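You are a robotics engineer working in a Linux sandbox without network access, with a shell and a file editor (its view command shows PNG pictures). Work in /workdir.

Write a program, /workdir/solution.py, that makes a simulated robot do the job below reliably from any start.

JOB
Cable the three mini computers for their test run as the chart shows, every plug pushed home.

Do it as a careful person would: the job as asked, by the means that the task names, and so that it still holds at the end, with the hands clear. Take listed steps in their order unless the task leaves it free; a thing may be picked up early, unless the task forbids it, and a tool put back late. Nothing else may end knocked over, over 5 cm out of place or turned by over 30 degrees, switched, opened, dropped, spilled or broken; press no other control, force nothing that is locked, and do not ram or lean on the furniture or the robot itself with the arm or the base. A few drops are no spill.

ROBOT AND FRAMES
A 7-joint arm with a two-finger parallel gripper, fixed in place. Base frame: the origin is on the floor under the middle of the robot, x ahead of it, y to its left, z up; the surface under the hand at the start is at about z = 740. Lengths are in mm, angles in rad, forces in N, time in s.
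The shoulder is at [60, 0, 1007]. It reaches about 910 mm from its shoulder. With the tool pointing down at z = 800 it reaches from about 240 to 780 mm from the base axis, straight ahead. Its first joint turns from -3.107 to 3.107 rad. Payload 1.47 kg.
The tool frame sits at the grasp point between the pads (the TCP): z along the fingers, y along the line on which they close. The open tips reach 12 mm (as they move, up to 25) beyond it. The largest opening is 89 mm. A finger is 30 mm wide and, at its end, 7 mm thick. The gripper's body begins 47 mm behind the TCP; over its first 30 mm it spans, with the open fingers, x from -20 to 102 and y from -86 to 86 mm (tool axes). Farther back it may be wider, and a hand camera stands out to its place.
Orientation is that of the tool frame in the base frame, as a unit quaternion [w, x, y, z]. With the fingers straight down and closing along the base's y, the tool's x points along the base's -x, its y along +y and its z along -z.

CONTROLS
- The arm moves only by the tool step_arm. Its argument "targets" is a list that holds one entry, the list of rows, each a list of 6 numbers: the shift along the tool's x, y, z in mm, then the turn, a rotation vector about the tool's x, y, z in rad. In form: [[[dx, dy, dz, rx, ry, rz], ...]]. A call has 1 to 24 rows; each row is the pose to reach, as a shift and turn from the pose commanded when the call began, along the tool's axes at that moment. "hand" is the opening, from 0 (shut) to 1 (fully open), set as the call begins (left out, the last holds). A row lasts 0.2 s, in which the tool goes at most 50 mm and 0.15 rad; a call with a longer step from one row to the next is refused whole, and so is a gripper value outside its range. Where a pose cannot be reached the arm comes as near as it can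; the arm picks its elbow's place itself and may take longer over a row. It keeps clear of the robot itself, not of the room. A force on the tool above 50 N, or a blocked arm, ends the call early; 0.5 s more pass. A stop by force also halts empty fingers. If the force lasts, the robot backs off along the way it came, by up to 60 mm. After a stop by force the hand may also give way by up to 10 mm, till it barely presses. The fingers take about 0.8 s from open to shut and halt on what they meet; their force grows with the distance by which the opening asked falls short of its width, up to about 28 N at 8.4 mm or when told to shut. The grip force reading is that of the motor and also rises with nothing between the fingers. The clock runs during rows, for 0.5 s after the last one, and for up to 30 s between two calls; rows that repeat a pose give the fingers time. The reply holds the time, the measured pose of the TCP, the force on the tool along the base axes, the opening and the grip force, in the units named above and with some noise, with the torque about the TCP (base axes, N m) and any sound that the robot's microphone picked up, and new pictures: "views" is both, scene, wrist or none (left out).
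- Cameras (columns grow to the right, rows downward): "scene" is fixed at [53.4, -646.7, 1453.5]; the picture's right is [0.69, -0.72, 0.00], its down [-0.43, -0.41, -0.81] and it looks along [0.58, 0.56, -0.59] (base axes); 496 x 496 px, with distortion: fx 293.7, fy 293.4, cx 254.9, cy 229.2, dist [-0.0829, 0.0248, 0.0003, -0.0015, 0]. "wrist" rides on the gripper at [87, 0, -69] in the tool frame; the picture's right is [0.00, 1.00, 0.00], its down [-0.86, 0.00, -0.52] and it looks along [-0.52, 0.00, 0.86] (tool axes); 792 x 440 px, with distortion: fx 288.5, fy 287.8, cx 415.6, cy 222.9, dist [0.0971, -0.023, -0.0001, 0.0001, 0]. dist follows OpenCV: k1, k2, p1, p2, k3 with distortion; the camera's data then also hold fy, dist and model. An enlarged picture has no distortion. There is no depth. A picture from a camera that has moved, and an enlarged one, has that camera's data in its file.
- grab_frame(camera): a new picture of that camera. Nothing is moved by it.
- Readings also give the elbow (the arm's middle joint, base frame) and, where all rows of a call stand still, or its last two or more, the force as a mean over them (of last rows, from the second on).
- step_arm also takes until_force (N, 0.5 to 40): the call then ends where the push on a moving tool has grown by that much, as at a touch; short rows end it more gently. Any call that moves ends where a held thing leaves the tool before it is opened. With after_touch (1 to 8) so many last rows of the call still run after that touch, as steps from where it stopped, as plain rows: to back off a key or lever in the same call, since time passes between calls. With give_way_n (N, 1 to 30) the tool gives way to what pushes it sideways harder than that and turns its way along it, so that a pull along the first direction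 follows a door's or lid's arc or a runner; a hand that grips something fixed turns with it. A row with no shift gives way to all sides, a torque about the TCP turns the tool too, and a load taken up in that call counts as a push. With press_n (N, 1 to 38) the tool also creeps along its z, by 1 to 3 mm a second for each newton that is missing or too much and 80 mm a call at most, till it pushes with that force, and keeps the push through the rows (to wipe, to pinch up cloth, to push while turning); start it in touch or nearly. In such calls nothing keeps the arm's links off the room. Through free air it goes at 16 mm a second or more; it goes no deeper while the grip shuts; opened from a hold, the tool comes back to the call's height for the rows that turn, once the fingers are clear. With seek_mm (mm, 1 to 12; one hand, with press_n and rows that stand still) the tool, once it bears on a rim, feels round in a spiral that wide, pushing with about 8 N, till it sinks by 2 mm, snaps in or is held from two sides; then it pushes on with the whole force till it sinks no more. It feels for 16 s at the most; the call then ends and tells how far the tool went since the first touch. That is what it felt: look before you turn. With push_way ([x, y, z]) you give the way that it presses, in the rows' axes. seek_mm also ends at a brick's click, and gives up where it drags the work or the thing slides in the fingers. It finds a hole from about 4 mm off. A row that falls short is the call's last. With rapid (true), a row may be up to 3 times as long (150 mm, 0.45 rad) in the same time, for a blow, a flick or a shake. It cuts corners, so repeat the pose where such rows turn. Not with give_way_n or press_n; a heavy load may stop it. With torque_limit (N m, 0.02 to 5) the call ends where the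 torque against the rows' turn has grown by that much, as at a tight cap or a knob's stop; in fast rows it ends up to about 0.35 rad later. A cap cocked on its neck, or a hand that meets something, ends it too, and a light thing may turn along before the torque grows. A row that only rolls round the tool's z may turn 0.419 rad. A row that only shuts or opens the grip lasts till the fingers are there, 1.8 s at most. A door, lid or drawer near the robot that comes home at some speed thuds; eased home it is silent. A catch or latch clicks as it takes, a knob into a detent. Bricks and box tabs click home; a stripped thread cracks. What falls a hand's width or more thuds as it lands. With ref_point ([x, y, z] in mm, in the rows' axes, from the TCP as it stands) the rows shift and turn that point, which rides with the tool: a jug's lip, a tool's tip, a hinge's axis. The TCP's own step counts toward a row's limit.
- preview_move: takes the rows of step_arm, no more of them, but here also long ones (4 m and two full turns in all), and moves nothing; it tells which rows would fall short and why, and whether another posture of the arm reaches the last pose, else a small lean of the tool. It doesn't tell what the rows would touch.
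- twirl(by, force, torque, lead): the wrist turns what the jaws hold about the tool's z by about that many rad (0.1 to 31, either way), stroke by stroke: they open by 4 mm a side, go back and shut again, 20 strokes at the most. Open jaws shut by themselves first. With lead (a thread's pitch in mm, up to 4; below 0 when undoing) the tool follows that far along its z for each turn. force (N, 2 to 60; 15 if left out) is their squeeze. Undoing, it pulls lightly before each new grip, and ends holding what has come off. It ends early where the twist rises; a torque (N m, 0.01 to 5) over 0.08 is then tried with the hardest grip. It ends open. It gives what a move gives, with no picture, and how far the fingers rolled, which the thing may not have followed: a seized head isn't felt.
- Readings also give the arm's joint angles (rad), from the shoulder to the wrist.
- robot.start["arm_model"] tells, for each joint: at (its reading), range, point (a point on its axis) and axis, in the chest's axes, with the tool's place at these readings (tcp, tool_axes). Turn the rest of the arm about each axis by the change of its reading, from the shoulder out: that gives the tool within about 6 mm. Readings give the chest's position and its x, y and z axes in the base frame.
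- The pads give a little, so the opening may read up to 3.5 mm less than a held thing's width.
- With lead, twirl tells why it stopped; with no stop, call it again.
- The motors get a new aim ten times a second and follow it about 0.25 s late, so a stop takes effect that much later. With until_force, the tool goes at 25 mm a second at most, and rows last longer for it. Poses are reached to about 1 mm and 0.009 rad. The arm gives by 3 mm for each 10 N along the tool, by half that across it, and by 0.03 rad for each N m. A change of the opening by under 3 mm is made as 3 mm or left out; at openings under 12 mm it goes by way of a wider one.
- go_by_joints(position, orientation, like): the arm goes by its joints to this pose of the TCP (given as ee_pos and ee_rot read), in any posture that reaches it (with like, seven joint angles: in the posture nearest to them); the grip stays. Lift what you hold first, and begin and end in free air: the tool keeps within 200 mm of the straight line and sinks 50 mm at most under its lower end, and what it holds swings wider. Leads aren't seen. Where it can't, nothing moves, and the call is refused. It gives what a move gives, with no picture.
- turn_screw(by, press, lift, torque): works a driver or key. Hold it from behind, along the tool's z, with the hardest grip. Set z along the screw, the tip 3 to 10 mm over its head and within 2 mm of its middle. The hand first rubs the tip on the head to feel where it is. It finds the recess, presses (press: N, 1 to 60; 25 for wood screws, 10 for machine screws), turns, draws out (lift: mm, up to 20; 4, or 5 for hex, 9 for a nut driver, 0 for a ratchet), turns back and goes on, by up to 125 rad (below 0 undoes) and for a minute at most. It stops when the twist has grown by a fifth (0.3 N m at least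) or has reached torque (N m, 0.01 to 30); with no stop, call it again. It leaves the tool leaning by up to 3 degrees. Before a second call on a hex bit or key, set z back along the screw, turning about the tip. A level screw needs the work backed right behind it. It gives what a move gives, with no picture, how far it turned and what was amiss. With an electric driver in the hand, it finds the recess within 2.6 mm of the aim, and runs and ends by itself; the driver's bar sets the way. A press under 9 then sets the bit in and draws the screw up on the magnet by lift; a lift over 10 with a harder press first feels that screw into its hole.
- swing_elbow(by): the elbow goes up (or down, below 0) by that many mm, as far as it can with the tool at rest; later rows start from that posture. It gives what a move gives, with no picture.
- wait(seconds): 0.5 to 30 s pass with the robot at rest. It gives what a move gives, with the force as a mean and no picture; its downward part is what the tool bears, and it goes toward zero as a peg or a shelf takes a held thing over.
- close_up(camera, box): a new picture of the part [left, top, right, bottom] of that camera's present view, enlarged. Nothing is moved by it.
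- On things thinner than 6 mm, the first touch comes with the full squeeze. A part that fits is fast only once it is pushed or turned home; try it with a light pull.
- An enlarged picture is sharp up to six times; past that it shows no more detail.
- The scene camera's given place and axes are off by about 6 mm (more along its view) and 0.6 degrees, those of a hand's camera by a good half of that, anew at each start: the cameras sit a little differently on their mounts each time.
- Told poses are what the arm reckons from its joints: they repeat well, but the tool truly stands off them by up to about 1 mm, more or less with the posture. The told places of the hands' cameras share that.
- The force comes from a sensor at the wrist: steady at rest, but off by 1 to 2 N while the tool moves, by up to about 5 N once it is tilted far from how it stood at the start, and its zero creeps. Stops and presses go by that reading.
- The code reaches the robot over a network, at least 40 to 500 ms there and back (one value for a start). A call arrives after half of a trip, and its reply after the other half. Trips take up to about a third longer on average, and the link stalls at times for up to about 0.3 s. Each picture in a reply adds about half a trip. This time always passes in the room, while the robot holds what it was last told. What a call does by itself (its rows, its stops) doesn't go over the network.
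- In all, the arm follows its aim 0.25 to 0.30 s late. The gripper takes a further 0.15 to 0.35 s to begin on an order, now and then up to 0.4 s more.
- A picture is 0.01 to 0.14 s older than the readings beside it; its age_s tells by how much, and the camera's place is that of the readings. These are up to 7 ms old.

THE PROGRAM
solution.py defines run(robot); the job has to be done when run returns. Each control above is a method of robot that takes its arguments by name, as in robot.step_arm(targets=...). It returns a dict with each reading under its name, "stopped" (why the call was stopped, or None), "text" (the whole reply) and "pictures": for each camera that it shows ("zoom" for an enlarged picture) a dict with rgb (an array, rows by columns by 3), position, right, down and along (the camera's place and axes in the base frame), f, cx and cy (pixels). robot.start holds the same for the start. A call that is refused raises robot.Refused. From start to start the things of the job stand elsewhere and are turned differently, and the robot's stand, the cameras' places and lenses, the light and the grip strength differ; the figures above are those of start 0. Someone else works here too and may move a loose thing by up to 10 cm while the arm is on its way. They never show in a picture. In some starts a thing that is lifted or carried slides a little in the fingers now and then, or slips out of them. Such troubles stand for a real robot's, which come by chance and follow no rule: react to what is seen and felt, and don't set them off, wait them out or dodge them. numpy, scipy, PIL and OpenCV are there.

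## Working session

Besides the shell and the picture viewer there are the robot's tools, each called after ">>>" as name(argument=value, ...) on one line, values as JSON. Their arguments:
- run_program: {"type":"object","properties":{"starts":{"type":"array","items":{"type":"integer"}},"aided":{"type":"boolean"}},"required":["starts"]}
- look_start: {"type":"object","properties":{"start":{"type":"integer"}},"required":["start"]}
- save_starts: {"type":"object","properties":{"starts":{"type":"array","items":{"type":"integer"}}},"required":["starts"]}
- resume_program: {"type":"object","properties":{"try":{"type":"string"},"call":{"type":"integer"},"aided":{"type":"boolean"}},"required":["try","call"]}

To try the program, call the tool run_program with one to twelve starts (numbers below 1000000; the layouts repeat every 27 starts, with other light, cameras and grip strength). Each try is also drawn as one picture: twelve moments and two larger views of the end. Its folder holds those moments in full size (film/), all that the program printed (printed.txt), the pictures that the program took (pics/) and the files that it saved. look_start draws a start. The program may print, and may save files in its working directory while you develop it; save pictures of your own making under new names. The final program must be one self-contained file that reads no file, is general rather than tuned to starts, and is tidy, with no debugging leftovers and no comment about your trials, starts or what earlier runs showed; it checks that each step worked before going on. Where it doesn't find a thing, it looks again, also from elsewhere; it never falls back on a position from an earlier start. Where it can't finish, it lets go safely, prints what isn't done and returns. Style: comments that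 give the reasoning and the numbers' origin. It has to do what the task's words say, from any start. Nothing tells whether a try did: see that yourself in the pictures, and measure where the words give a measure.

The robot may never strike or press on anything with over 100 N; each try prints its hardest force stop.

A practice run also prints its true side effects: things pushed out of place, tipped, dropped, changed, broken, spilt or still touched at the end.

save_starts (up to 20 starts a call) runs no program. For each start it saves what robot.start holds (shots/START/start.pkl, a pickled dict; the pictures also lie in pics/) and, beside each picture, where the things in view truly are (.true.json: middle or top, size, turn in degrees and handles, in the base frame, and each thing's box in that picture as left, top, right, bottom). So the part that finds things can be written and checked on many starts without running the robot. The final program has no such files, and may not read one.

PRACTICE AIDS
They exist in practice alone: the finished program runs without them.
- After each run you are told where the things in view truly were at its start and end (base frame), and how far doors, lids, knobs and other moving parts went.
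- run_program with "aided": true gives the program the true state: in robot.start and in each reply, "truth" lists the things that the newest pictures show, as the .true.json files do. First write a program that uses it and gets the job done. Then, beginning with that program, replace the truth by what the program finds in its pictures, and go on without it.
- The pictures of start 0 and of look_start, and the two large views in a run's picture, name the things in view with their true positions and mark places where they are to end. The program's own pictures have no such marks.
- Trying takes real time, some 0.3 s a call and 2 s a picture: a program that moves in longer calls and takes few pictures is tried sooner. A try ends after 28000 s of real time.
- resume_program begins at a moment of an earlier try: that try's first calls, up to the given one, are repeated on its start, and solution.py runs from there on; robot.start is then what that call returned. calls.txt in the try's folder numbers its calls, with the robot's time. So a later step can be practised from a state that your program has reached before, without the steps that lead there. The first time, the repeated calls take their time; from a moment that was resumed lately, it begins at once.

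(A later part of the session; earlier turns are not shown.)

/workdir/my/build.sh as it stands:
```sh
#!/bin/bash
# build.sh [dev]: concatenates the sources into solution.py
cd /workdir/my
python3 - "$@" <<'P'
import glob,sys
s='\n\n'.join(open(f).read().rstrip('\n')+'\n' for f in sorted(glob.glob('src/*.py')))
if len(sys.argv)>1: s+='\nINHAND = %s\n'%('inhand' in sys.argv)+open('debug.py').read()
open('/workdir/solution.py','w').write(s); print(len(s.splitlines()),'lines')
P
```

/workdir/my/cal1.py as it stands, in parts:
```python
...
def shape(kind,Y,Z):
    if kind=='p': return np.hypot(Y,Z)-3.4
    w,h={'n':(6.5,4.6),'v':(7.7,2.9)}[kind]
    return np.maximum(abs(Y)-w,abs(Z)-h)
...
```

>>> run_program(starts=[86,87,88,90,91,93,94,95,97,193])

```text
start 86: the program ran to its end; ended at 1272 s after 489 calls; force stops 0; side effects: none; picture: runs/033_start86/film.png
truly, at the start (base frame, mm): yellow video lead middle [346.0, 316.0, 743.0]; yellow video plug middle [472.0, 289.0, 746.0], turned -111.0 degrees; yellow video plug middle [457.0, 250.0, 746.0], turned -111.0 degrees; red network lead middle [380.0, 119.0, 744.0]; red network plug middle [481.0, 190.0, 746.0], turned -66.0 degrees; red network plug middle [495.0, 151.0, 747.0], turned -62.0 degrees; green network lead middle [438.0, 81.0, 744.0]; green network plug middle [559.0, 70.0, 746.0], turned -106.0 degrees; green network plug middle [548.0, 29.0, 746.0], turned -105.0 degrees; blue network lead middle [364.0, -18.0, 743.0]; blue network plug middle [477.0, 27.0, 746.0], turned -78.0 degrees; blue network plug middle [485.0, -14.0, 746.0], turned -78.0 degrees; black power lead middle [408.0, -116.0, 743.0]; black power plug middle [523.0, -85.0, 746.0], turned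 -85.0 degrees; black power plug middle [527.0, -127.0, 746.0], turned -85.0 degrees; black power lead middle [436.0, -198.0, 743.0]
truly, at the end (base frame, mm): yellow video lead middle [540.0, 141.0, 780.0]; yellow video plug middle [615.0, 325.0, 788.0], turned -89.0 degrees; yellow video plug middle [615.0, -41.0, 788.0], turned -91.0 degrees; red network lead middle [513.0, 180.0, 766.0]; red network plug middle [617.0, 248.0, 788.0], turned -89.0 degrees; red network plug middle [617.0, 122.0, 788.0], turned -91.0 degrees; green network lead middle [513.0, 107.0, 767.0]; green network plug middle [617.0, 212.0, 788.0], turned -89.0 degrees; green network plug middle [617.0, -5.0, 788.0], turned -92.0 degrees; blue network lead middle [536.0, 22.0, 775.0]; blue network plug middle [617.0, 176.0, 788.0], turned -89.0 degrees; blue network plug middle [617.0, -132.0, 788.0], turned -91.0 degrees; black power lead middle [534.0, -109.0, 776.0]; black power plug middle [615.0, 49.0, 788.0], turned -88.0 degrees; black power plug middle [615.0, -263.0, 788.0], turned -91.0 degrees; black power lead middle [504.0, -271.0, 765.0]
calls 489 clock 1271.8 survey_all@98 survey_all@218 survey_all@282 pull_out@413 END snaps=14@480 black:A5,B5,C5

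start 87: the program ran to its end; ended at 1304 s after 512 calls; force stops 0; side effects: none; picture: runs/033_start87/film.png
truly, at the start (base frame, mm): yellow video lead middle [433.0, 404.0, 743.0]; yellow video plug middle [562.0, 398.0, 746.0], turned -102.0 degrees; yellow video plug middle [553.0, 357.0, 746.0], turned -102.0 degrees; red network lead middle [360.0, 262.0, 743.0]; red network plug middle [481.0, 263.0, 746.0], turned -100.0 degrees; red network plug middle [474.0, 221.0, 746.0], turned -100.0 degrees; green network lead middle [430.0, 145.0, 743.0]; green network plug middle [551.0, 151.0, 746.0], turned -97.0 degrees; green network plug middle [546.0, 110.0, 746.0], turned -97.0 degrees; blue network lead middle [382.0, 26.0, 743.0]; blue network plug middle [495.0, 70.0, 746.0], turned -79.0 degrees; blue network plug middle [503.0, 29.0, 746.0], turned -79.0 degrees; black power lead middle [384.0, -70.0, 743.0]; black power plug middle [510.0, -49.0, 746.0], turned -84.0 degrees; black power plug middle [493.0, -95.0, 746.0], turned -87.0 degrees; black power lead middle [364.0, -128.0, 744.0]
truly, at the end (base frame, mm): yellow video lead middle [540.0, 191.0, 780.0]; yellow video plug middle [615.0, 375.0, 788.0], turned -89.0 degrees; yellow video plug middle [615.0, 8.0, 788.0], turned -91.0 degrees; red network lead middle [504.0, 234.0, 764.0]; red network plug middle [617.0, 298.0, 788.0], turned -90.0 degrees; red network plug middle [617.0, 171.0, 788.0], turned -91.0 degrees; green network lead middle [513.0, 153.0, 766.0]; green network plug middle [617.0, 262.0, 788.0], turned -89.0 degrees; green network plug middle [617.0, 44.0, 788.0], turned -91.0 degrees; blue network lead middle [536.0, 72.0, 774.0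]; blue network plug middle [617.0, 226.0, 788.0], turned -89.0 degrees; blue network plug middle [617.0, -82.0, 788.0], turned -90.0 degrees; black power lead middle [535.0, -56.0, 778.0]; black power plug middle [615.0, 99.0, 788.0], turned -89.0 degrees; black power plug middle [615.0, -213.0, 788.0], turned -92.0 degrees; black power lead middle [514.0, -138.0, 771.0]
calls 512 clock 1303.6 survey_all@92 pull_out@247 survey_all@347 survey_all@427 take-fail@466 pick-fail@466 END snaps=14@503 black:A5,B5,C4

start 88: the program ran to its end; ended at 1265 s after 522 calls; force stops 0; side effects: none; picture: runs/033_start88/film.png
truly, at the start (base frame, mm): yellow video lead middle [356.0, 236.0, 743.0]; yellow video plug middle [474.0, 288.0, 746.0], turned -75.0 degrees; yellow video plug middle [484.0, 247.0, 746.0], turned -75.0 degrees; red network lead middle [454.0, 167.0, 743.0]; red network plug middle [561.0, 223.0, 746.0], turned -72.0 degrees; red network plug middle [574.0, 183.0, 746.0], turned -72.0 degrees; green network lead middle [462.0, 48.0, 743.0]; green network plug middle [569.0, 102.0, 746.0], turned -71.0 degrees; green network plug middle [583.0, 62.0, 746.0], turned -72.0 degrees; blue network lead middle [423.0, -30.0, 743.0]; blue network plug middle [538.0, 11.0, 746.0], turned -78.0 degrees; blue network plug middle [543.0, -30.0, 746.0], turned -83.0 degrees; black power lead middle [347.0, -100.0, 743.0]; black power plug middle [466.0, -93.0, 746.0], turned -97.0 degrees; black power plug middle [461.0, -135.0, 746.0], turned -97.0 degrees; black power lead middle [459.0, -190.0, 743.0]
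truly, at the end (base frame, mm): yellow video lead middle [540.0, 141.0, 780.0]; yellow video plug middle [615.0, 325.0, 788.0], turned -89.0 degrees; yellow video plug middle [615.0, -42.0, 788.0], turned -91.0 degrees; red network lead middle [504.0, 185.0, 764.0]; red network plug middle [617.0, 248.0, 788.0], turned -90.0 degrees; red network plug middle [617.0, 121.0, 788.0], turned -91.0 degrees; green network lead middle [513.0, 103.0, 766.0]; green network plug middle [617.0, 212.0, 788.0], turned -89.0 degrees; green network plug middle [617.0, -6.0, 788.0], turned -91.0 degrees; blue network lead middle [536.0, 23.0, 776.0]; blue network plug middle [617.0, 176.0, 788.0], turned -90.0 degrees; blue network plug middle [617.0, -132.0, 788.0], turned -91.0 degrees; black power lead middle [536.0, -106.0, 777.0]; black power plug middle [615.0, 49.0, 788.0], turned -89.0 degrees; black power plug middle [615.0, -263.0, 788.0], turned -91.0 degrees; black power lead middle [515.0, -188.0, 766.0]
calls 522 clock 1264.7 survey_all@97 pull_out@226 press_again@298 survey_all@312 pull_out@356 pull_out@474 END snaps=14@513 black:A5,B5,C5

start 90: the program ran to its end; ended at 1196 s after 483 calls; force stops 0; side effects: none; picture: runs/033_start90/film.png
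truly, at the start (base frame, mm): yellow video lead middle [401.0, 214.0, 743.0]; yellow video plug middle [524.0, 251.0, 746.0], turned -82.0 degrees; yellow video plug middle [530.0, 210.0, 746.0], turned -82.0 degrees; red network lead middle [447.0, 59.0, 744.0]; red network plug middle [562.0, 98.0, 746.0], turned -81.0 degrees; red network plug middle [568.0, 57.0, 746.0], turned -81.0 degrees; green network lead middle [375.0, 34.0, 743.0]; green network plug middle [495.0, 16.0, 747.0], turned -108.0 degrees; green network plug middle [482.0, -24.0, 746.0], turned -108.0 degrees; blue network lead middle [388.0, -124.0, 743.0]; blue network plug middle [508.0, -102.0, 746.0], turned -90.0 degrees; blue network plug middle [508.0, -144.0, 746.0], turned -90.0 degrees; black power lead middle [355.0, -228.0, 743.0]; black power plug middle [472.0, -204.0, 746.0], turned -88.0 degrees; black power plug middle [473.0, -246.0, 746.0], turned -88.0 degrees; black power lead middle [476.0, -302.0, 743.0]
truly, at the end (base frame, mm): yellow video lead middle [540.0, 41.0, 780.0]; yellow video plug middle [615.0, 225.0, 788.0], turned -89.0 degrees; yellow video plug middle [615.0, -141.0, 788.0], turned -91.0 degrees; red network lead middle [504.0, 84.0, 765.0]; red network plug middle [617.0, 148.0, 788.0], turned -90.0 degrees; red network plug middle [617.0, 21.0, 788.0], turned -90.0 degrees; green network lead middle [514.0, 4.0, 765.0]; green network plug middle [617.0, 112.0, 788.0], turned -90.0 degrees; green network plug middle [617.0, -105.0, 788.0], turned -90.0 degrees; blue network lead middle [535.0, -78.0, 776.0]; blue network plug middle [617.0, 76.0, 788.0], turned -89.0 degrees; blue network plug middle [617.0, -232.0, 788.0], turned -91.0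 degrees; black power lead middle [535.0, -207.0, 779.0]; black power plug middle [615.0, -51.0, 788.0], turned -89.0 degrees; black power plug middle [615.0, -364.0, 788.0], turned -90.0 degrees; black power lead middle [514.0, -289.0, 768.0]
calls 483 clock 1195.9 survey_all@90 press_again@136 survey_all@332 pull_out@436 flip@452 END snaps=14@476 black:A4,B5,C5

start 91: the program ran to its end; ended at 1396 s after 543 calls; force stops 0; side effects: none; picture: runs/033_start91/film.png
truly, at the start (base frame, mm): yellow video lead middle [346.0, 251.0, 743.0]; yellow video plug middle [443.0, 337.0, 746.0], turned -57.0 degrees; yellow video plug middle [465.0, 301.0, 746.0], turned -57.0 degrees; red network lead middle [404.0, 155.0, 745.0]; red network plug middle [505.0, 221.0, 746.0], turned -65.0 degrees; red network plug middle [518.0, 190.0, 747.0], turned -64.0 degrees; green network lead middle [388.0, 117.0, 744.0]; green network plug middle [500.0, 71.0, 746.0], turned -121.0 degrees; green network plug middle [478.0, 36.0, 747.0], turned -121.0 degrees; blue network lead middle [385.0, -61.0, 743.0]; blue network plug middle [498.0, -14.0, 746.0], turned -75.0 degrees; blue network plug middle [505.0, -58.0, 746.0], turned -80.0 degrees; black power lead middle [408.0, -126.0, 743.0]; black power plug middle [526.0, -114.0, 746.0], turned -94.0 degrees; black power plug middle [526.0, -153.0, 746.0], turned -96.0 degrees; black power lead middle [273.0, -150.0, 743.0]
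truly, at the end (base frame, mm): yellow video lead middle [490.0, 141.0, 785.0]; yellow video plug middle [565.0, 325.0, 788.0], turned -89.0 degrees; red network lead middle [475.0, 158.0, 776.0]; red network plug middle [567.0, 248.0, 788.0], turned -89.0 degrees; red network plug middle [567.0, 122.0, 788.0], turned -91.0 degrees; green network lead middle [474.0, 111.0, 770.0]; green network plug middle [567.0, 212.0, 788.0], turned -89.0 degrees; green network plug middle [567.0, -5.0, 788.0], turned -90.0 degrees; blue network lead middle [485.0, 22.0, 779.0]; blue network plug middle [567.0, 176.0, 788.0], turned -89.0 degrees; blue network plug middle [567.0, -132.0, 788.0], turned -91.0 degrees; black power lead middle [484.0, -107.0, 779.0]; black power plug middle [565.0, 49.0, 788.0], turned -89.0 degrees; black power plug middle [565.0, -263.0, 788.0], turned -92.0 degrees; black power lead middle [465.0, -188.0, 767.0]; black power plug middle [565.0, -78.0, 788.0], turned -90.0 degrees
calls 543 clock 1396.3 survey_all@93 survey_all@158 survey_all@226 pull_out@301 press_again@349 survey_all@388 survey_all@459 pull_out@500 END snaps=14@534 black:A6,B5,C5

start 93: the program ran to its end; ended at 1317 s after 490 calls; force stops 0; side effects: none; picture: runs/033_start93/film.png
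truly, at the start (base frame, mm): yellow video lead middle [340.0, 349.0, 743.0]; yellow video plug middle [469.0, 353.0, 746.0], turned -97.0 degrees; yellow video plug middle [464.0, 311.0, 746.0], turned -97.0 degrees; red network lead middle [374.0, 221.0, 743.0]; red network plug middle [494.0, 225.0, 746.0], turned -99.0 degrees; red network plug middle [488.0, 183.0, 746.0], turned -99.0 degrees; green network lead middle [297.0, 144.0, 744.0]; green network plug middle [420.0, 126.0, 746.0], turned -111.0 degrees; green network plug middle [378.0, 45.0, 748.0], turned -133.0 degrees; blue network lead middle [400.0, 75.0, 743.0]; blue network plug middle [517.0, 48.0, 746.0], turned -115.0 degrees; blue network plug middle [501.0, 9.0, 746.0], turned -113.0 degrees; black power lead middle [282.0, -3.0, 743.0]; black power plug middle [400.0, 11.0, 746.0], turned -93.0 degrees; black power plug middle [398.0, -31.0, 746.0], turned -93.0 degrees; black power lead middle [422.0, -135.0, 743.0]
truly, at the end (base frame, mm): yellow video lead middle [490.0, 191.0, 779.0]; yellow video plug middle [565.0, 8.0, 788.0], turned -91.0 degrees; red network lead middle [454.0, 229.0, 764.0]; red network plug middle [567.0, 298.0, 788.0], turned -89.0 degrees; red network plug middle [567.0, 171.0, 788.0], turned -90.0 degrees; green network lead middle [463.0, 153.0, 767.0]; green network plug middle [567.0, 262.0, 788.0], turned -89.0 degrees; green network plug middle [567.0, 44.0, 788.0], turned -90.0 degrees; blue network lead middle [486.0, 72.0, 774.0]; blue network plug middle [567.0, 226.0, 788.0], turned -89.0 degrees; blue network plug middle [567.0, -83.0, 788.0], turned -91.0 degrees; black power lead middle [483.0, -59.0, 778.0]; black power plug middle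 [565.0, 99.0, 788.0], turned -88.0 degrees; black power plug middle [565.0, -213.0, 787.0], turned -92.0 degrees; black power lead middle [465.0, -138.0, 766.0]; black power plug middle [565.0, -28.0, 788.0], turned -90.0 degrees
calls 490 clock 1317.1 survey_all@91 take-fail@152 pull_out@152 survey_all@168 survey_all@234 survey_all@304 END snaps=14@481 black:A5,B6,C5

start 94: the program ran to its end; ended at 1292 s after 516 calls; force stops 0; side effects: none; picture: runs/033_start94/film.png
truly, at the start (base frame, mm): yellow video lead middle [330.0, 327.0, 743.0]; yellow video plug middle [459.0, 337.0, 746.0], turned -95.0 degrees; yellow video plug middle [455.0, 295.0, 746.0], turned -95.0 degrees; red network lead middle [290.0, 107.0, 743.0]; red network plug middle [385.0, 181.0, 746.0], turned -62.0 degrees; red network plug middle [405.0, 144.0, 746.0], turned -62.0 degrees; green network lead middle [415.0, 130.0, 744.0]; green network plug middle [528.0, 164.0, 746.0], turned -80.0 degrees; green network plug middle [536.0, 123.0, 746.0], turned -80.0 degrees; blue network lead middle [315.0, -57.0, 743.0]; blue network plug middle [431.0, -22.0, 746.0], turned -83.0 degrees; blue network plug middle [436.0, -64.0, 746.0], turned -83.0 degrees; black power lead middle [404.0, -102.0, 743.0]; black power plug middle [525.0, -112.0, 746.0], turned -126.0 degrees; black power plug middle [500.0, -146.0, 746.0], turned -126.0 degrees; black power lead middle [349.0, -221.0, 743.0]
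truly, at the end (base frame, mm): yellow video lead middle [491.0, 141.0, 777.0]; yellow video plug middle [565.0, 325.0, 788.0], turned -89.0 degrees; yellow video plug middle [565.0, -42.0, 788.0], turned -91.0 degrees; red network lead middle [458.0, 180.0, 761.0]; red network plug middle [567.0, 249.0, 788.0], turned -91.0 degrees; red network plug middle [567.0, 121.0, 788.0], turned -90.0 degrees; green network lead middle [463.0, 105.0, 763.0]; green network plug middle [567.0, 212.0, 788.0], turned -89.0 degrees; green network plug middle [567.0, -6.0, 788.0], turned -91.0 degrees; blue network lead middle [485.0, 22.0, 777.0]; blue network plug middle [567.0, 176.0, 788.0], turned -89.0 degrees; blue network plug middle [567.0, -132.0, 788.0], turned -91.0 degrees; black power lead middle [486.0, -108.0, 776.0]; black power plug middle [565.0, 49.0, 788.0], turned -89.0 degrees; black power plug middle [565.0, -263.0, 788.0], turned -92.0 degrees; black power lead middle [465.0, -187.0, 768.0]
calls 516 clock 1292.1 survey_all@98 pull_out@143 survey_all@184 flip@261 survey_all@314 pull_out@467 flip@481 END snaps=14@509 black:A6,B6,C582

start 95: the program ran to its end; ended at 1804 s after 639 calls; force stops 0; side effects: none; picture: runs/033_start95/film.png
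truly, at the start (base frame, mm): yellow video lead middle [512.0, 402.0, 743.0]; yellow video plug middle [634.0, 361.0, 746.0], turned -118.0 degrees; yellow video plug middle [615.0, 324.0, 746.0], turned -118.0 degrees; red network lead middle [513.0, 296.0, 743.0]; red network plug middle [630.0, 266.0, 746.0], turned -115.0 degrees; red network plug middle [612.0, 228.0, 746.0], turned -115.0 degrees; green network lead middle [447.0, 131.0, 743.0]; green network plug middle [568.0, 130.0, 746.0], turned -100.0 degrees; green network plug middle [560.0, 89.0, 746.0], turned -100.0 degrees; blue network lead middle [520.0, -108.0, 744.0]; blue network plug middle [622.0, -44.0, 746.0], turned -69.0 degrees; blue network plug middle [638.0, -83.0, 746.0], turned -70.0 degrees; black power lead middle [443.0, -140.0, 743.0]; black power plug middle [561.0, -127.0, 746.0], turned -92.0 degrees; black power plug middle [559.0, -169.0, 746.0], turned -92.0 degrees; black power lead middle [499.0, -268.0, 745.0]
truly, at the end (base frame, mm): yellow video lead middle [593.0, 144.0, 780.0]; yellow video plug middle [664.0, 324.0, 788.0], turned -87.0 degrees; yellow video plug middle [665.0, -41.0, 788.0], turned -90.0 degrees; red network lead middle [555.0, 176.0, 764.0]; red network plug middle [667.0, 248.0, 788.0], turned -90.0 degrees; red network plug middle [667.0, 121.0, 788.0], turned -90.0 degrees; green network lead middle [564.0, 103.0, 765.0]; green network plug middle [667.0, 212.0, 788.0], turned -89.0 degrees; green network plug middle [667.0, -6.0, 788.0], turned -90.0 degrees; blue network lead middle [586.0, 22.0, 774.0]; blue network plug middle [667.0, 176.0, 788.0], turned -89.0 degrees; blue network plug middle [667.0, -132.0, 788.0], turned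 -91.0 degrees; black power lead middle [563.0, -189.0, 770.0]; black power plug middle [665.0, -78.0, 788.0], turned -90.0 degrees; black power plug middle [665.0, -300.0, 788.0], turned -90.0 degrees; black power lead middle [554.0, -270.0, 765.0]
calls 639 clock 1803.5 pull_out@122 insert-fail@162 put_down@164 survey_all@178 flip@223 survey_all@251 survey_all@322 pull_out@339 seek@372 take-fail@457 pick-fail@457 pull_out@472 survey_all@533 pull_out@562 END snaps=14@630 black:A5,B5,C4

start 97: the program ran to its end; ended at 1722 s after 600 calls; force stops 0; side effects: none; picture: runs/033_start97/film.png
truly, at the start (base frame, mm): yellow video lead middle [478.0, 273.0, 743.0]; yellow video plug middle [582.0, 336.0, 746.0], turned -55.0 degrees; yellow video plug middle [606.0, 302.0, 746.0], turned -55.0 degrees; red network lead middle [381.0, 207.0, 743.0]; red network plug middle [500.0, 227.0, 746.0], turned -90.0 degrees; red network plug middle [500.0, 185.0, 746.0], turned -90.0 degrees; green network lead middle [490.0, 156.0, 743.0]; green network plug middle [613.0, 149.0, 746.0], turned -121.0 degrees; green network plug middle [592.0, 113.0, 746.0], turned -121.0 degrees; blue network lead middle [482.0, 56.0, 743.0]; blue network plug middle [600.0, 30.0, 746.0], turned -112.0 degrees; blue network plug middle [584.0, -9.0, 746.0], turned -112.0 degrees; black power lead middle [427.0, -134.0, 743.0]; black power plug middle [539.0, -92.0, 746.0], turned -80.0 degrees; black power plug middle [546.0, -134.0, 746.0], turned -80.0 degrees; black power lead middle [520.0, -239.0, 743.0]
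truly, at the end (base frame, mm): yellow video lead middle [605.0, 190.0, 779.0]; yellow video plug middle [665.0, 375.0, 788.0], turned -89.0 degrees; yellow video plug middle [665.0, 9.0, 788.0], turned -91.0 degrees; red network lead middle [553.0, 235.0, 767.0]; red network plug middle [667.0, 298.0, 788.0], turned -90.0 degrees; red network plug middle [667.0, 171.0, 788.0], turned -90.0 degrees; green network lead middle [575.0, 137.0, 772.0]; green network plug middle [666.0, 262.0, 788.0], turned -88.0 degrees; green network plug middle [667.0, 45.0, 788.0], turned -91.0 degrees; blue network lead middle [587.0, 71.0, 771.0]; blue network plug middle [667.0, 226.0, 788.0], turned -89.0 degrees; blue network plug middle [667.0, -82.0, 788.0], turned -91.0 degrees; black power lead middle [586.0, -57.0, 775.0]; black power plug middle [665.0, 99.0, 788.0], turned -88.0 degrees; black power plug middle [665.0, -213.0, 788.0], turned -92.0 degrees; black power lead middle [565.0, -134.0, 765.0]
calls 599 clock 1721.7 survey_all@99 survey_all@172 survey_all@251 survey_all@374 pull_out@391 survey_all@405 press_again@450 survey_all@494 pull_out@511 pull_out@552 END snaps=14@590 black:A6,B5,C5

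start 193: the program ran to its end; ended at 5235 s after 1838 calls; force stops 0; side effects: none; picture: runs/033_start193/film.png
truly, at the start (base frame, mm): yellow video lead middle [402.0, 275.0, 743.0]; yellow video plug middle [522.0, 321.0, 746.0], turned -78.0 degrees; yellow video plug middle [531.0, 280.0, 746.0], turned -78.0 degrees; red network lead middle [320.0, 95.0, 743.0]; red network plug middle [418.0, 165.0, 746.0], turned -64.0 degrees; red network plug middle [436.0, 128.0, 746.0], turned -64.0 degrees; green network lead middle [407.0, -5.0, 748.0]; green network plug middle [503.0, 68.0, 747.0], turned -62.0 degrees; green network plug middle [523.0, 30.0, 746.0], turned -62.0 degrees; blue network lead middle [404.0, -37.0, 746.0]; blue network plug middle [525.0, -26.0, 747.0], turned -94.0 degrees; blue network plug middle [519.0, -54.0, 747.0], turned -87.0 degrees; black power lead middle [394.0, -61.0, 746.0]; black power plug middle [503.0, -110.0, 746.0], turned -124.0 degrees; black power plug middle [478.0, -145.0, 746.0], turned -125.0 degrees; black power lead middle [462.0, -282.0, 743.0]
truly, at the end (base frame, mm): yellow video lead middle [538.0, 142.0, 782.0]; yellow video plug middle [614.0, -41.0, 788.0], turned -93.0 degrees; red network lead middle [509.0, 179.0, 761.0]; red network plug middle [617.0, 249.0, 788.0], turned -92.0 degrees; red network plug middle [617.0, 121.0, 788.0], turned -90.0 degrees; green network lead middle [533.0, 68.0, 769.0]; green network plug middle [617.0, 211.0, 788.0], turned -88.0 degrees; blue network lead middle [546.0, 17.0, 779.0]; blue network plug middle [617.0, -132.0, 788.0], turned -92.0 degrees; blue network plug middle [616.0, 175.0, 788.0], turned -88.0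 degrees; black power lead middle [501.0, 8.0, 762.0]; black power plug middle [448.0, -97.0, 750.0], turned 3.0 degrees; black power lead middle [514.0, -188.0, 770.0]; black power plug middle [615.0, -78.0, 788.0], turned -89.0 degrees; black power plug middle [615.0, -299.0, 788.0], turned -91.0 degrees; black power lead middle [506.0, -259.0, 767.0]
Not done: RED 12V to HUB A
calls 1838 clock 5234.6 pull_out@74 survey_all@116 press_again@197 survey_all@211 take-fail@227 pull_out@227 survey_all@241 pull_out@261 survey_all@275 survey_all@349 survey_all@414 press_again@481 take-fail@507 pull_out@507 insert-fail@535 put_down@540 take-fail@569 pick-fail@569 take-fail@600 pull_out@600 survey_all@614 take-fail@640 pull_out@640 take-fail@667 pick-fail@667 pull_out@767 take-fail@813 pick-fail@813 take-fail@829 pull_out@829 survey_all@843 insert-fail@861 put_down@866 insert-fail@882 put_down@887 put_down@904 pull_out@904 insert-fail@920 put_down@925 survey_all@940 insert-fail@957 put_down@962 put_down@980 pull_out@980 insert-fail@996 put_down@1001 put_down@1021 pull_out@1021 survey_all@1036 insert-fail@1051 put_down@1057 put_down@1077 pull_out@1077 insert-fail@1095 put_down@1100 put_down@1120 pull_out@1120 survey_all@1135 insert-fail@1150 put_down@1155 flip@1171 insert-fail@1173 put_down@1178 put_down@1199 pull_out@1199 insert-fail@1217 put_down@1222 survey_all@1237 survey_all@1271 survey_all@1305 survey_all@1347 pull_out@1359 recover@1359 survey_all@1391 survey_all@1405 survey_all@1437 survey_all@1479 take-fail@1489 pull_out@1489 recover@1489 put_down@1511 pull_out@1511 flip@1526 insert-fail@1528 put_down@1533 survey_all@1549 take-fail@1565 flip@1565 pick-fail@1565 put_down@1586 pull_out@1586 take-fail@1601 pull_out@1601 survey_all@1622 pull_out@1637 take-fail@1653 pull_out@1653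 flip@1668 insert-fail@1670 put_down@1675 take-fail@1693 flip@1693 pick-fail@1693 survey_all@1709 pull_out@1727 take-fail@1748 flip@1748 pick-fail@1748 take-fail@1765 pull_out@1765 pull_out@1794 survey_all@1808 flip@1822 insert-fail@1824 put_down@1829 END snaps=13@1829 black:A774,B6,C5
```

```bash
cd /workdir/my; cat fin.py; python3 - <<'P'
import cv2,numpy as np,glob
a=cv2.imread('/workdir/runs/033_start94/final.png'); a=cv2.resize(a,None,fx=2,fy=2,interpolation=cv2.INTER_NEAREST)
f=sorted(glob.glob('/workdir/runs/033_start94/pics/*wrist.png'))[-2]; b=cv2.imread(f)
h=max(a.shape[0],b.shape[0]); cv2.imwrite('a.png',np.hstack([np.pad(i,((0,h-i.shape[0]),(0,0),(0,0))) for i in (a,b)]))
P
python3 st.py 033_start193 0 930 | cut -c1-150
```

```text
# fin.py RUN [k ...]: the last survey pictures of a run, upright
from off import *
L=loadlog(sys.argv[1]); idx=[i for i,l in enumerate(L) if 'wrist' in l[2].get('pictures',{})][-6:]
ks=[int(k) for k in sys.argv[2:]] or [2,3]
cv2.imwrite('w.png',np.vstack([cv2.resize(decoded(L[idx[k]][2])['pictures']['wrist']['rgb'][::-1,::-1,::-1],None,fx=1.5,fy=1.5,interpolation=cv2.INTER_CUBIC)[130:] for k in ks]))
27 ALL 7 leads
27 == NETWORK 1-RED NET
35 near <red [416 163 746] y25 s0> <red [434 125 746] y25 s0> n78
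35   opt  (1.26, <red [416 163 746] y25 s0>, NETWORK 1, -1, <grasp c0 b6 (5, 5) t0 e[0 0]>)
41   take <red [416 163 746] y25 s0>, <grasp c0 b6 (5, 5) t0 e[0 0]> 
55   insert  True
57 == NETWORK 1-RED NET
65 near <NETWORK 1> <red [514 107 746] y-56 s0> n79
65   opt  (4.91, <red [514 107 746] y-56 s0>, RED NET, -1, <grasp c4 b21 (5, 5) t0 e[0 12]>)
70   take <red [481 151 742] y-50 s0>, <grasp c-0 b0 (10, 10) t0 e[0 0]> 
74   pull_out  True
74 == NETWORK 1-RED NET
80 near <NETWORK 1> <red [497 164 746] y-65 s0> n79
80   opt  (0.82, <red [497 164 746] y-65 s0>, RED NET, -1, <grasp c0 b6 (5, 5) t0 e[0 0]>)
85   take <red [497 164 746] y-65 s0>, <grasp c0 b6 (5, 5) t0 e[0 0]> 
100   insert  True
116 ALL 6 leads
116 == NETWORK 2-GREEN NET
122 near <green [502 66 746] y28 s0> <green [522 28 746] y28 s0> n79
122   opt  (2.70, <green [522 28 746] y28 s0>, GREEN NET, 1, <grasp c0 b6 (5, 5) t0 e[0 0]>)
129   take <green [522 28 746] y28 s0>, <grasp c0 b6 (5, 5) t0 e[0 0]> 
141   insert  True
143 == NETWORK 2-GREEN NET
149 near <green [607 84 746] y22 s0> <GREEN NET> n79
149   opt  (2.37, <green [607 84 746] y22 s0>, NETWORK 2, -1, <grasp c1 b6 (5, 5) t0 e[-8 8]>)
159   take <green [607 84 748] y22 s0>, <grasp c1 b6 (5, 5) t0 e[-8 8]> 
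175   insert  True
197   press_again  None
211 ALL 5 leads
211 == NETWORK 3-BLUE NET
217 near <blue [576 -40 749] y-51 p-11 r-8 s0> <blue [566 -51 746] y-49 s0> n79
217   opt  (9.46, <blue [576 -40 749] y-51 p-11 r-8 s0>, NETWORK 3, -1, <grasp c8 b18 (2.5, 2.5) t0 shallow e[-50 0]>)
227   take <blue [531 12 746] y-54 s0>, <grasp c1 b0 (10, 5) t0 e[25 25]> FAIL
227   pull_out  True
241 ALL 5 leads
241 == NETWORK 3-BLUE NET
247 near <blue [553 -61 750] y-61 p-14 r-6 s0> <blue [543 -73 746] y-60 s0> n79
247   opt  (7.47, <blue [553 -61 750] y-61 p-14 r-6 s0>, NETWORK 3, -1, <grasp c6 b21 (6, 2) t0 shallow e[0 12]>)
257   take <blue [534 -26 747] y-59 s0>, <grasp c2 b0 (2.5, 2.5) t0 e[-12 0]> 
261   pull_out  True
275 ALL 5 leads
275 == NETWORK 3-BLUE NET
281 near <blue [482 -75 746] y-70 s0> <blue [359 -40 752] y-102 p-10 r16 s0> n2
281   opt  (2.73, <blue [359 -40 752] y-102 p-10 r16 s0>, BLUE NET, -1, <grasp c1 b6 (5, 5) t0 e[-0 -24]>)
291   take <blue [360 -40 751] y-101 p-14 r19 s0>, <grasp c1 b6 (5, 5) t0 e[-0 -24]> 
303   insert  True
305 == NETWORK 3-BLUE NET
311 near <BLUE NET> <blue [498 -121 746] y-61 s0> n79
311   opt  (1.77, <blue [498 -121 746] y-61 s0>, NETWORK 3, -1, <grasp c0 b6 (5, 5) t0 e[0 0]>)
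318   take <blue [498 -121 746] y-60 s0>, <grasp c0 b6 (5, 5) t0 e[0 0]> 
333   insert  True
349 ALL 4 leads
349 == GREEN 12V-HUB B
355 near <black [564 -328 746] y15 s0> <black [575 -368 746] y16 s0> n79 <black [561 -217 746] y23 s0> <black [578 -255 746] y23 s0> n78
355   opt  (0.52, <black [578 -255 746] y23 s0>, HUB B, 1, <grasp c0 b6 (5, 5) t0 e[0 0]>)
360   take <black [578 -256 746] y24 s0>, <grasp c0 b6 (5, 5) t0 e[0 0]> 
371   insert  True
373 == GREEN 12V-HUB B
379 near <black [561 -216 746] y26 s0> <HUB B> n78 <black [564 -328 746] y15 s0> <black [575 -368 746] y16 s0> n79
379   opt  (0.93, <black [561 -216 746] y26 s0>, GREEN 12V, 1, <grasp c0 b6 (5, 5) t0 e[0 0]>)
384   take <black [562 -217 746] y25 s0>, <grasp c0 b6 (5, 5) t0 e[0 0]> 
398   insert  True
414 ALL <yellow [523 319 746] y12 s0> <yellow [531 278 746] y12 s0> n86 <black [564 -328 746] y15 s0> <black [575 -368 746] y15 s0> n79
414 == RED 12V-HUB A
420 near <black [458 -83 746] y-121 s0> <black [497 135 756] y119 p-7 r-21 s0> n2
426 near <black [458 -83 746] y-121 s0> <black [498 136 754] y118 p-4 r-16 s0> n2
432 near <black [458 -83 746] y-119 s0> <black [498 136 755] y116 p-7 r-20 s0> n2
432   opt  (3.20, <black [458 -83 746] y-119 s0>, RED 12V, -1, <grasp c0 b6 (5, 5) t0 e[0 0]>)
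438   take <black [458 -82 746] y-118 s0>, <grasp c0 b6 (5, 5) t0 e[0 0]> 
463   insert  True
481   press_again  None
481 == RED 12V-HUB A
487 near <black [498 135 754] y118 p-2 r-14 s0> <RED 12V> n2
493 near <black [497 139 752] y111 p-16 r-12 s0> <RED 12V> n2
499 near <black [497 139 752] y111 p-14 r-13 s0> <RED 12V> n2
499   opt  (8.22, <black [497 139 752] y111 p-14 r-13 s0>, HUB A, 1, <grasp c6 b18 (6, 2) t0 shallow e[0 0]>)
507   take <black [515 88 752] y-75 s0>, <grasp c1 b0 (10, 10) t0 e[-36 0]> FAIL
507   pull_out  True
507 == RED 12V-HUB A
513 near <black [493 143 761] y111 p-14 r-6 s0> <RED 12V> n2
519 near <black [493 143 762] y112 p-12 r-6 s0> <RED 12V> n2
525 near <black [493 143 762] y111 p-13 r-6 s0> <RED 12V> n2
525   opt  (3.66, <black [493 143 762] y111 p-13 r-6 s0>, HUB A, 1, <grasp c1 b6 (5, 5) t0 shallow e[0 0]>)
532   take <black [493 143 761] y111 p-14 r-5 s0>, <grasp c1 b6 (5, 5) t0 shallow e[0 0]> 
535   insert  False
540   put_down  None
540 == RED 12V-HUB A
548 near <black [425 79 753] y113 p-19 r-13 s0> <RED 12V> n2
554 near <black [424 78 754] y116 p-15 r-6 s0> <RED 12V> n2
560 near <black [425 78 753] y111 p-24 r-22 s0> <RED 12V> n2
560   opt  (2.43, <black [425 78 753] y111 p-24 r-22 s0>, HUB A, 1, <grasp c0 b6 (5, 5) t0 e[0 0]>)
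569   take <black [425 78 752] y110 p-24 r-23 s0>, <grasp c0 b6 (5, 5) t0 e[0 0]> FAIL
569 == RED 12V-HUB A
575 near <black [426 78 753] y113 p-9 r10 s0> <RED 12V> n2
583 near <black [424 79 756] y112 p-16 r2 s0> <RED 12V> n2
591 near <black [425 78 753] y111 p-23 r-18 s0> <RED 12V> n2
591   opt  (6.13, <black [425 78 753] y111 p-23 r-18 s0>, HUB A, 1, <grasp c4 b6 (5, 5) t0 e[0 0]>)
600   take <black [425 78 753] y111 p-23 r-18 s0>, <grasp c0 b6 (5, 5) t0 e[0 0]> FAIL
600   pull_out  True
614 ALL 3 leads
614 == RED 12V-HUB A
620 near <black [427 79 750] y124 s0> <RED 12V> n2
626 near <black [427 79 750] y126 p-6 r-14 s0> <RED 12V> n2
632 near <black [426 79 753] y111 p-22 r-20 s0> <RED 12V> n2
632   opt  (6.23, <black [426 79 753] y111 p-22 r-20 s0>, HUB A, 1, <grasp c4 b6 (5, 5) t0 e[0 0]>)
640   take <black [460 42 747] y-8 s0>, <grasp c0 b0 (10, 10) t0 e[-0 -24]> FAIL
640   pull_out  True
640 == RED 12V-HUB A
646 near <black [442 101 753] y99 p-14 r6 s0> <RED 12V> n2
652 near <black [443 101 752] y98 p-16 r12 s0> <RED 12V> n2
658 near <black [443 101 751] y97 p-16 r18 s0> <RED 12V> n2
658   opt  (2.19, <black [443 101 751] y97 p-16 r18 s0>, HUB A, 1, <grasp c0 b6 (5, 5) t0 e[0 0]>)
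667   take <black [443 101 751] y97 p-16 r24 s0>, <grasp c0 b6 (5, 5) t0 e[0 0]> FAIL
667 == MONITOR VIDEO-GREEN VIDEO
675 near <yellow [523 319 746] y11 s0> <yellow [531 278 746] y12 s0> n86
675   opt  (1.87, <yellow [523 319 746] y11 s0>, MONITOR VIDEO, -1, <grasp c1 b6 (5, 5) t0 e[17 17]>)
683   take <yellow [523 320 746] y12 s0>, <grasp c1 b6 (5, 5) t0 e[17 17]> 
697   insert  True
699 == MONITOR VIDEO-GREEN VIDEO
705 near <MONITOR VIDEO> <yellow [572 251 746] y-23 s0> n86
705   opt  (3.16, <yellow [572 251 746] y-23 s0>, GREEN VIDEO, -1, <grasp c1 b6 (5, 5) t0 e[-25 25]>)
713   take <yellow [572 251 746] y-22 s0>, <grasp c1 b6 (5, 5) t0 e[-25 25]> 
725   insert  True
727 == BLUE 12V-HUB C
735 near <black [564 -328 746] y16 s0> <black [575 -368 746] y15 s0> n79
735   opt  (0.49, <black [575 -368 746] y15 s0>, HUB C, 1, <grasp c0 b6 (5, 5) t0 e[0 0]>)
740   take <black [575 -368 746] y15 s0>, <grasp c0 b6 (5, 5) t0 e[0 0]> 
750   insert  True
752 == BLUE 12V-HUB C
758 near <black [609 -310 746] y-4 s0> <HUB C> n79
758   opt  (25.76, <black [609 -310 746] y-4 s0>, BLUE 12V, 1, <grasp c25 b18 (2, 6) t0 e[-50 0]>)
763   take <black [511 -302 742] y2 s0>, <grasp c-1 b0 (10, 10) t0 e[0 0]> 
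767   pull_out  True
767 == BLUE 12V-HUB C
773 near <black [319 -296 746] y116 s0> <HUB C> n78
773   opt  (3.02, <black [319 -296 746] y116 s0>, BLUE 12V, 1, <grasp c1 b6 (5, 5) t0 e[17 -17]>)
781   take <black [319 -296 746] y116 s0>, <grasp c1 b6 (5, 5) t0 e[17 -17]> 
794   insert  True
796 == RED 12V-HUB A
804 near <black [442 99 753] y101 s0> <RED 12V> n2
804   opt  (2.19, <black [442 99 753] y101 s0>, HUB A, 1, <grasp c0 b6 (5, 5) t0 e[0 0]>)
813   take <black [442 99 751] y98 p-14 r-11 s0>, <grasp c0 b6 (5, 5) t0 e[0 0]> FAIL
813 == RED 12V-HUB A
821 near <black [442 98 751] y100 p-12 r15 s0> <RED 12V> n2
821   opt  (6.18, <black [442 98 751] y100 p-12 r15 s0>, HUB A, 1, <grasp c4 b6 (5, 5) t0 e[0 0]>)
829   take <black [471 57 742] y-27 s0>, <grasp c0 b0 (10, 10) t0 e[-25 -25]> FAIL
829   pull_out  True
843 ALL <black [443 93 746] y108 s0> <RED 12V> n2
843 == RED 12V-HUB A
851 near <black [442 93 746] y109 s0> <RED 12V> n2
851   opt  (2.26, <black [442 93 746] y109 s0>, HUB A, 1, <grasp c0 b6 (5, 5) t0 e[0 0]>)
858   take <black [442 93 746] y109 s0>, <grasp c0 b6 (5, 5) t0 e[0 0]> 
861   insert  False
866   put_down  None
866 == RED 12V-HUB A
872 near <black [420 14 746] y121 s0> <RED 12V> n2
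872   opt  (2.59, <black [420 14 746] y121 s0>, HUB A, 1, <grasp c0 b6 (5, 5) t0 e[0 0]>)
879   take <black [420 14 746] y121 s0>, <grasp c0 b6 (5, 5) t0 e[0 0]> 
882   insert  False
887   put_down  None
887 == RED 12V-HUB A
893 near <black [451 -46 752] y149 p-22 r-3 s0> <RED 12V> n2
893   opt  (1.79, <black [451 -46 752] y149 p-22 r-3 s0>, HUB A, 1, <grasp c0 b6 (5, 5) t0 e[0 0]>)
899   take <black [451 -46 752] y149 p-22 r-3 s0>, <grasp c0 b6 (5, 5) t0 e[0 0]> 
904   put_down  None
904   pull_out  True
904 == RED 12V-HUB A
911 near <black [451 -56 751] y170 p-20 r1 s0> <RED 12V> n2
911   opt  (1.50, <black [451 -56 751] y170 p-20 r1 s0>, HUB A, 1, <grasp c0 b6 (5, 5) t0 e[0 0]>)
917   take <black [451 -56 751] y170 p-21 r2 s0>, <grasp c0 b6 (5, 5) t0 e[0 0]> 
920   insert  False
925   put_down  None
```

View /workdir/my/a.png

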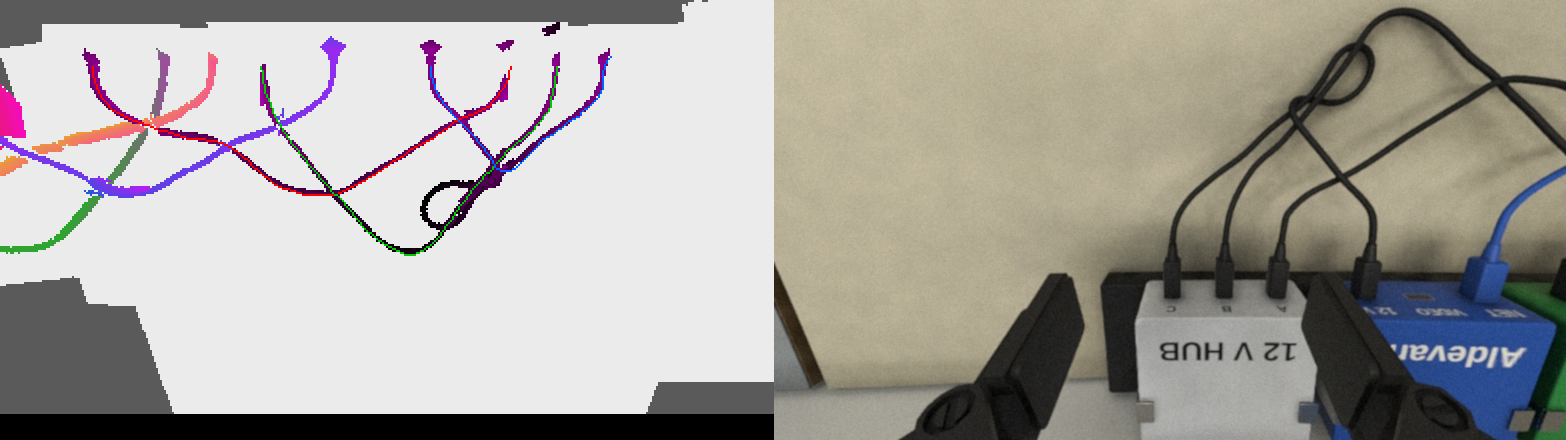

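```bash
cd /workdir/my; cp -r src src_v13; ./build.sh; python3 - <<'P'
import ast,re
s=open('/workdir/solution.py').read(); t=ast.parse(s)
# unused names, leftovers, file access
names={n.id for n in ast.walk(t) if isinstance(n,ast.Name) and isinstance(n.ctx,ast.Load)}|{n.attr for n in ast.walk(t) if isinstance(n,ast.Attribute) and isinstance(n.ctx,ast.Load)}
defs={n.name for n in ast.walk(t) if isinstance(n,(ast.FunctionDef,ast.ClassDef))}|{x.id for n in t.body if isinstance(n,ast.Assign) for tg in n.targets for x in ast.walk(tg) if isinstance(x,ast.Name)}
defs|={(a.asname or a.name) for n in t.body if isinstance(n,(ast.Import,ast.ImportFrom)) for a in n.names}
print('unused',sorted(d for d in defs-names if not d.startswith('__')))
print([l.strip() for l in s.splitlines() if re.search(r'\bopen\(|imwrite|imread|pickle|truth|print\(|trial|debug|TODO|start \d|run \d',l)])
print('longest',max(map(len,s.splitlines())))
P
```

```text
1669 lines
unused ['run']
['print(f"Stopped, because a move was refused: {refusal}")', 'print(f"Not done: {link.left} to {link.right}")', 'print(f"Not sure to be home: the plug in {name}")']
longest 124
```

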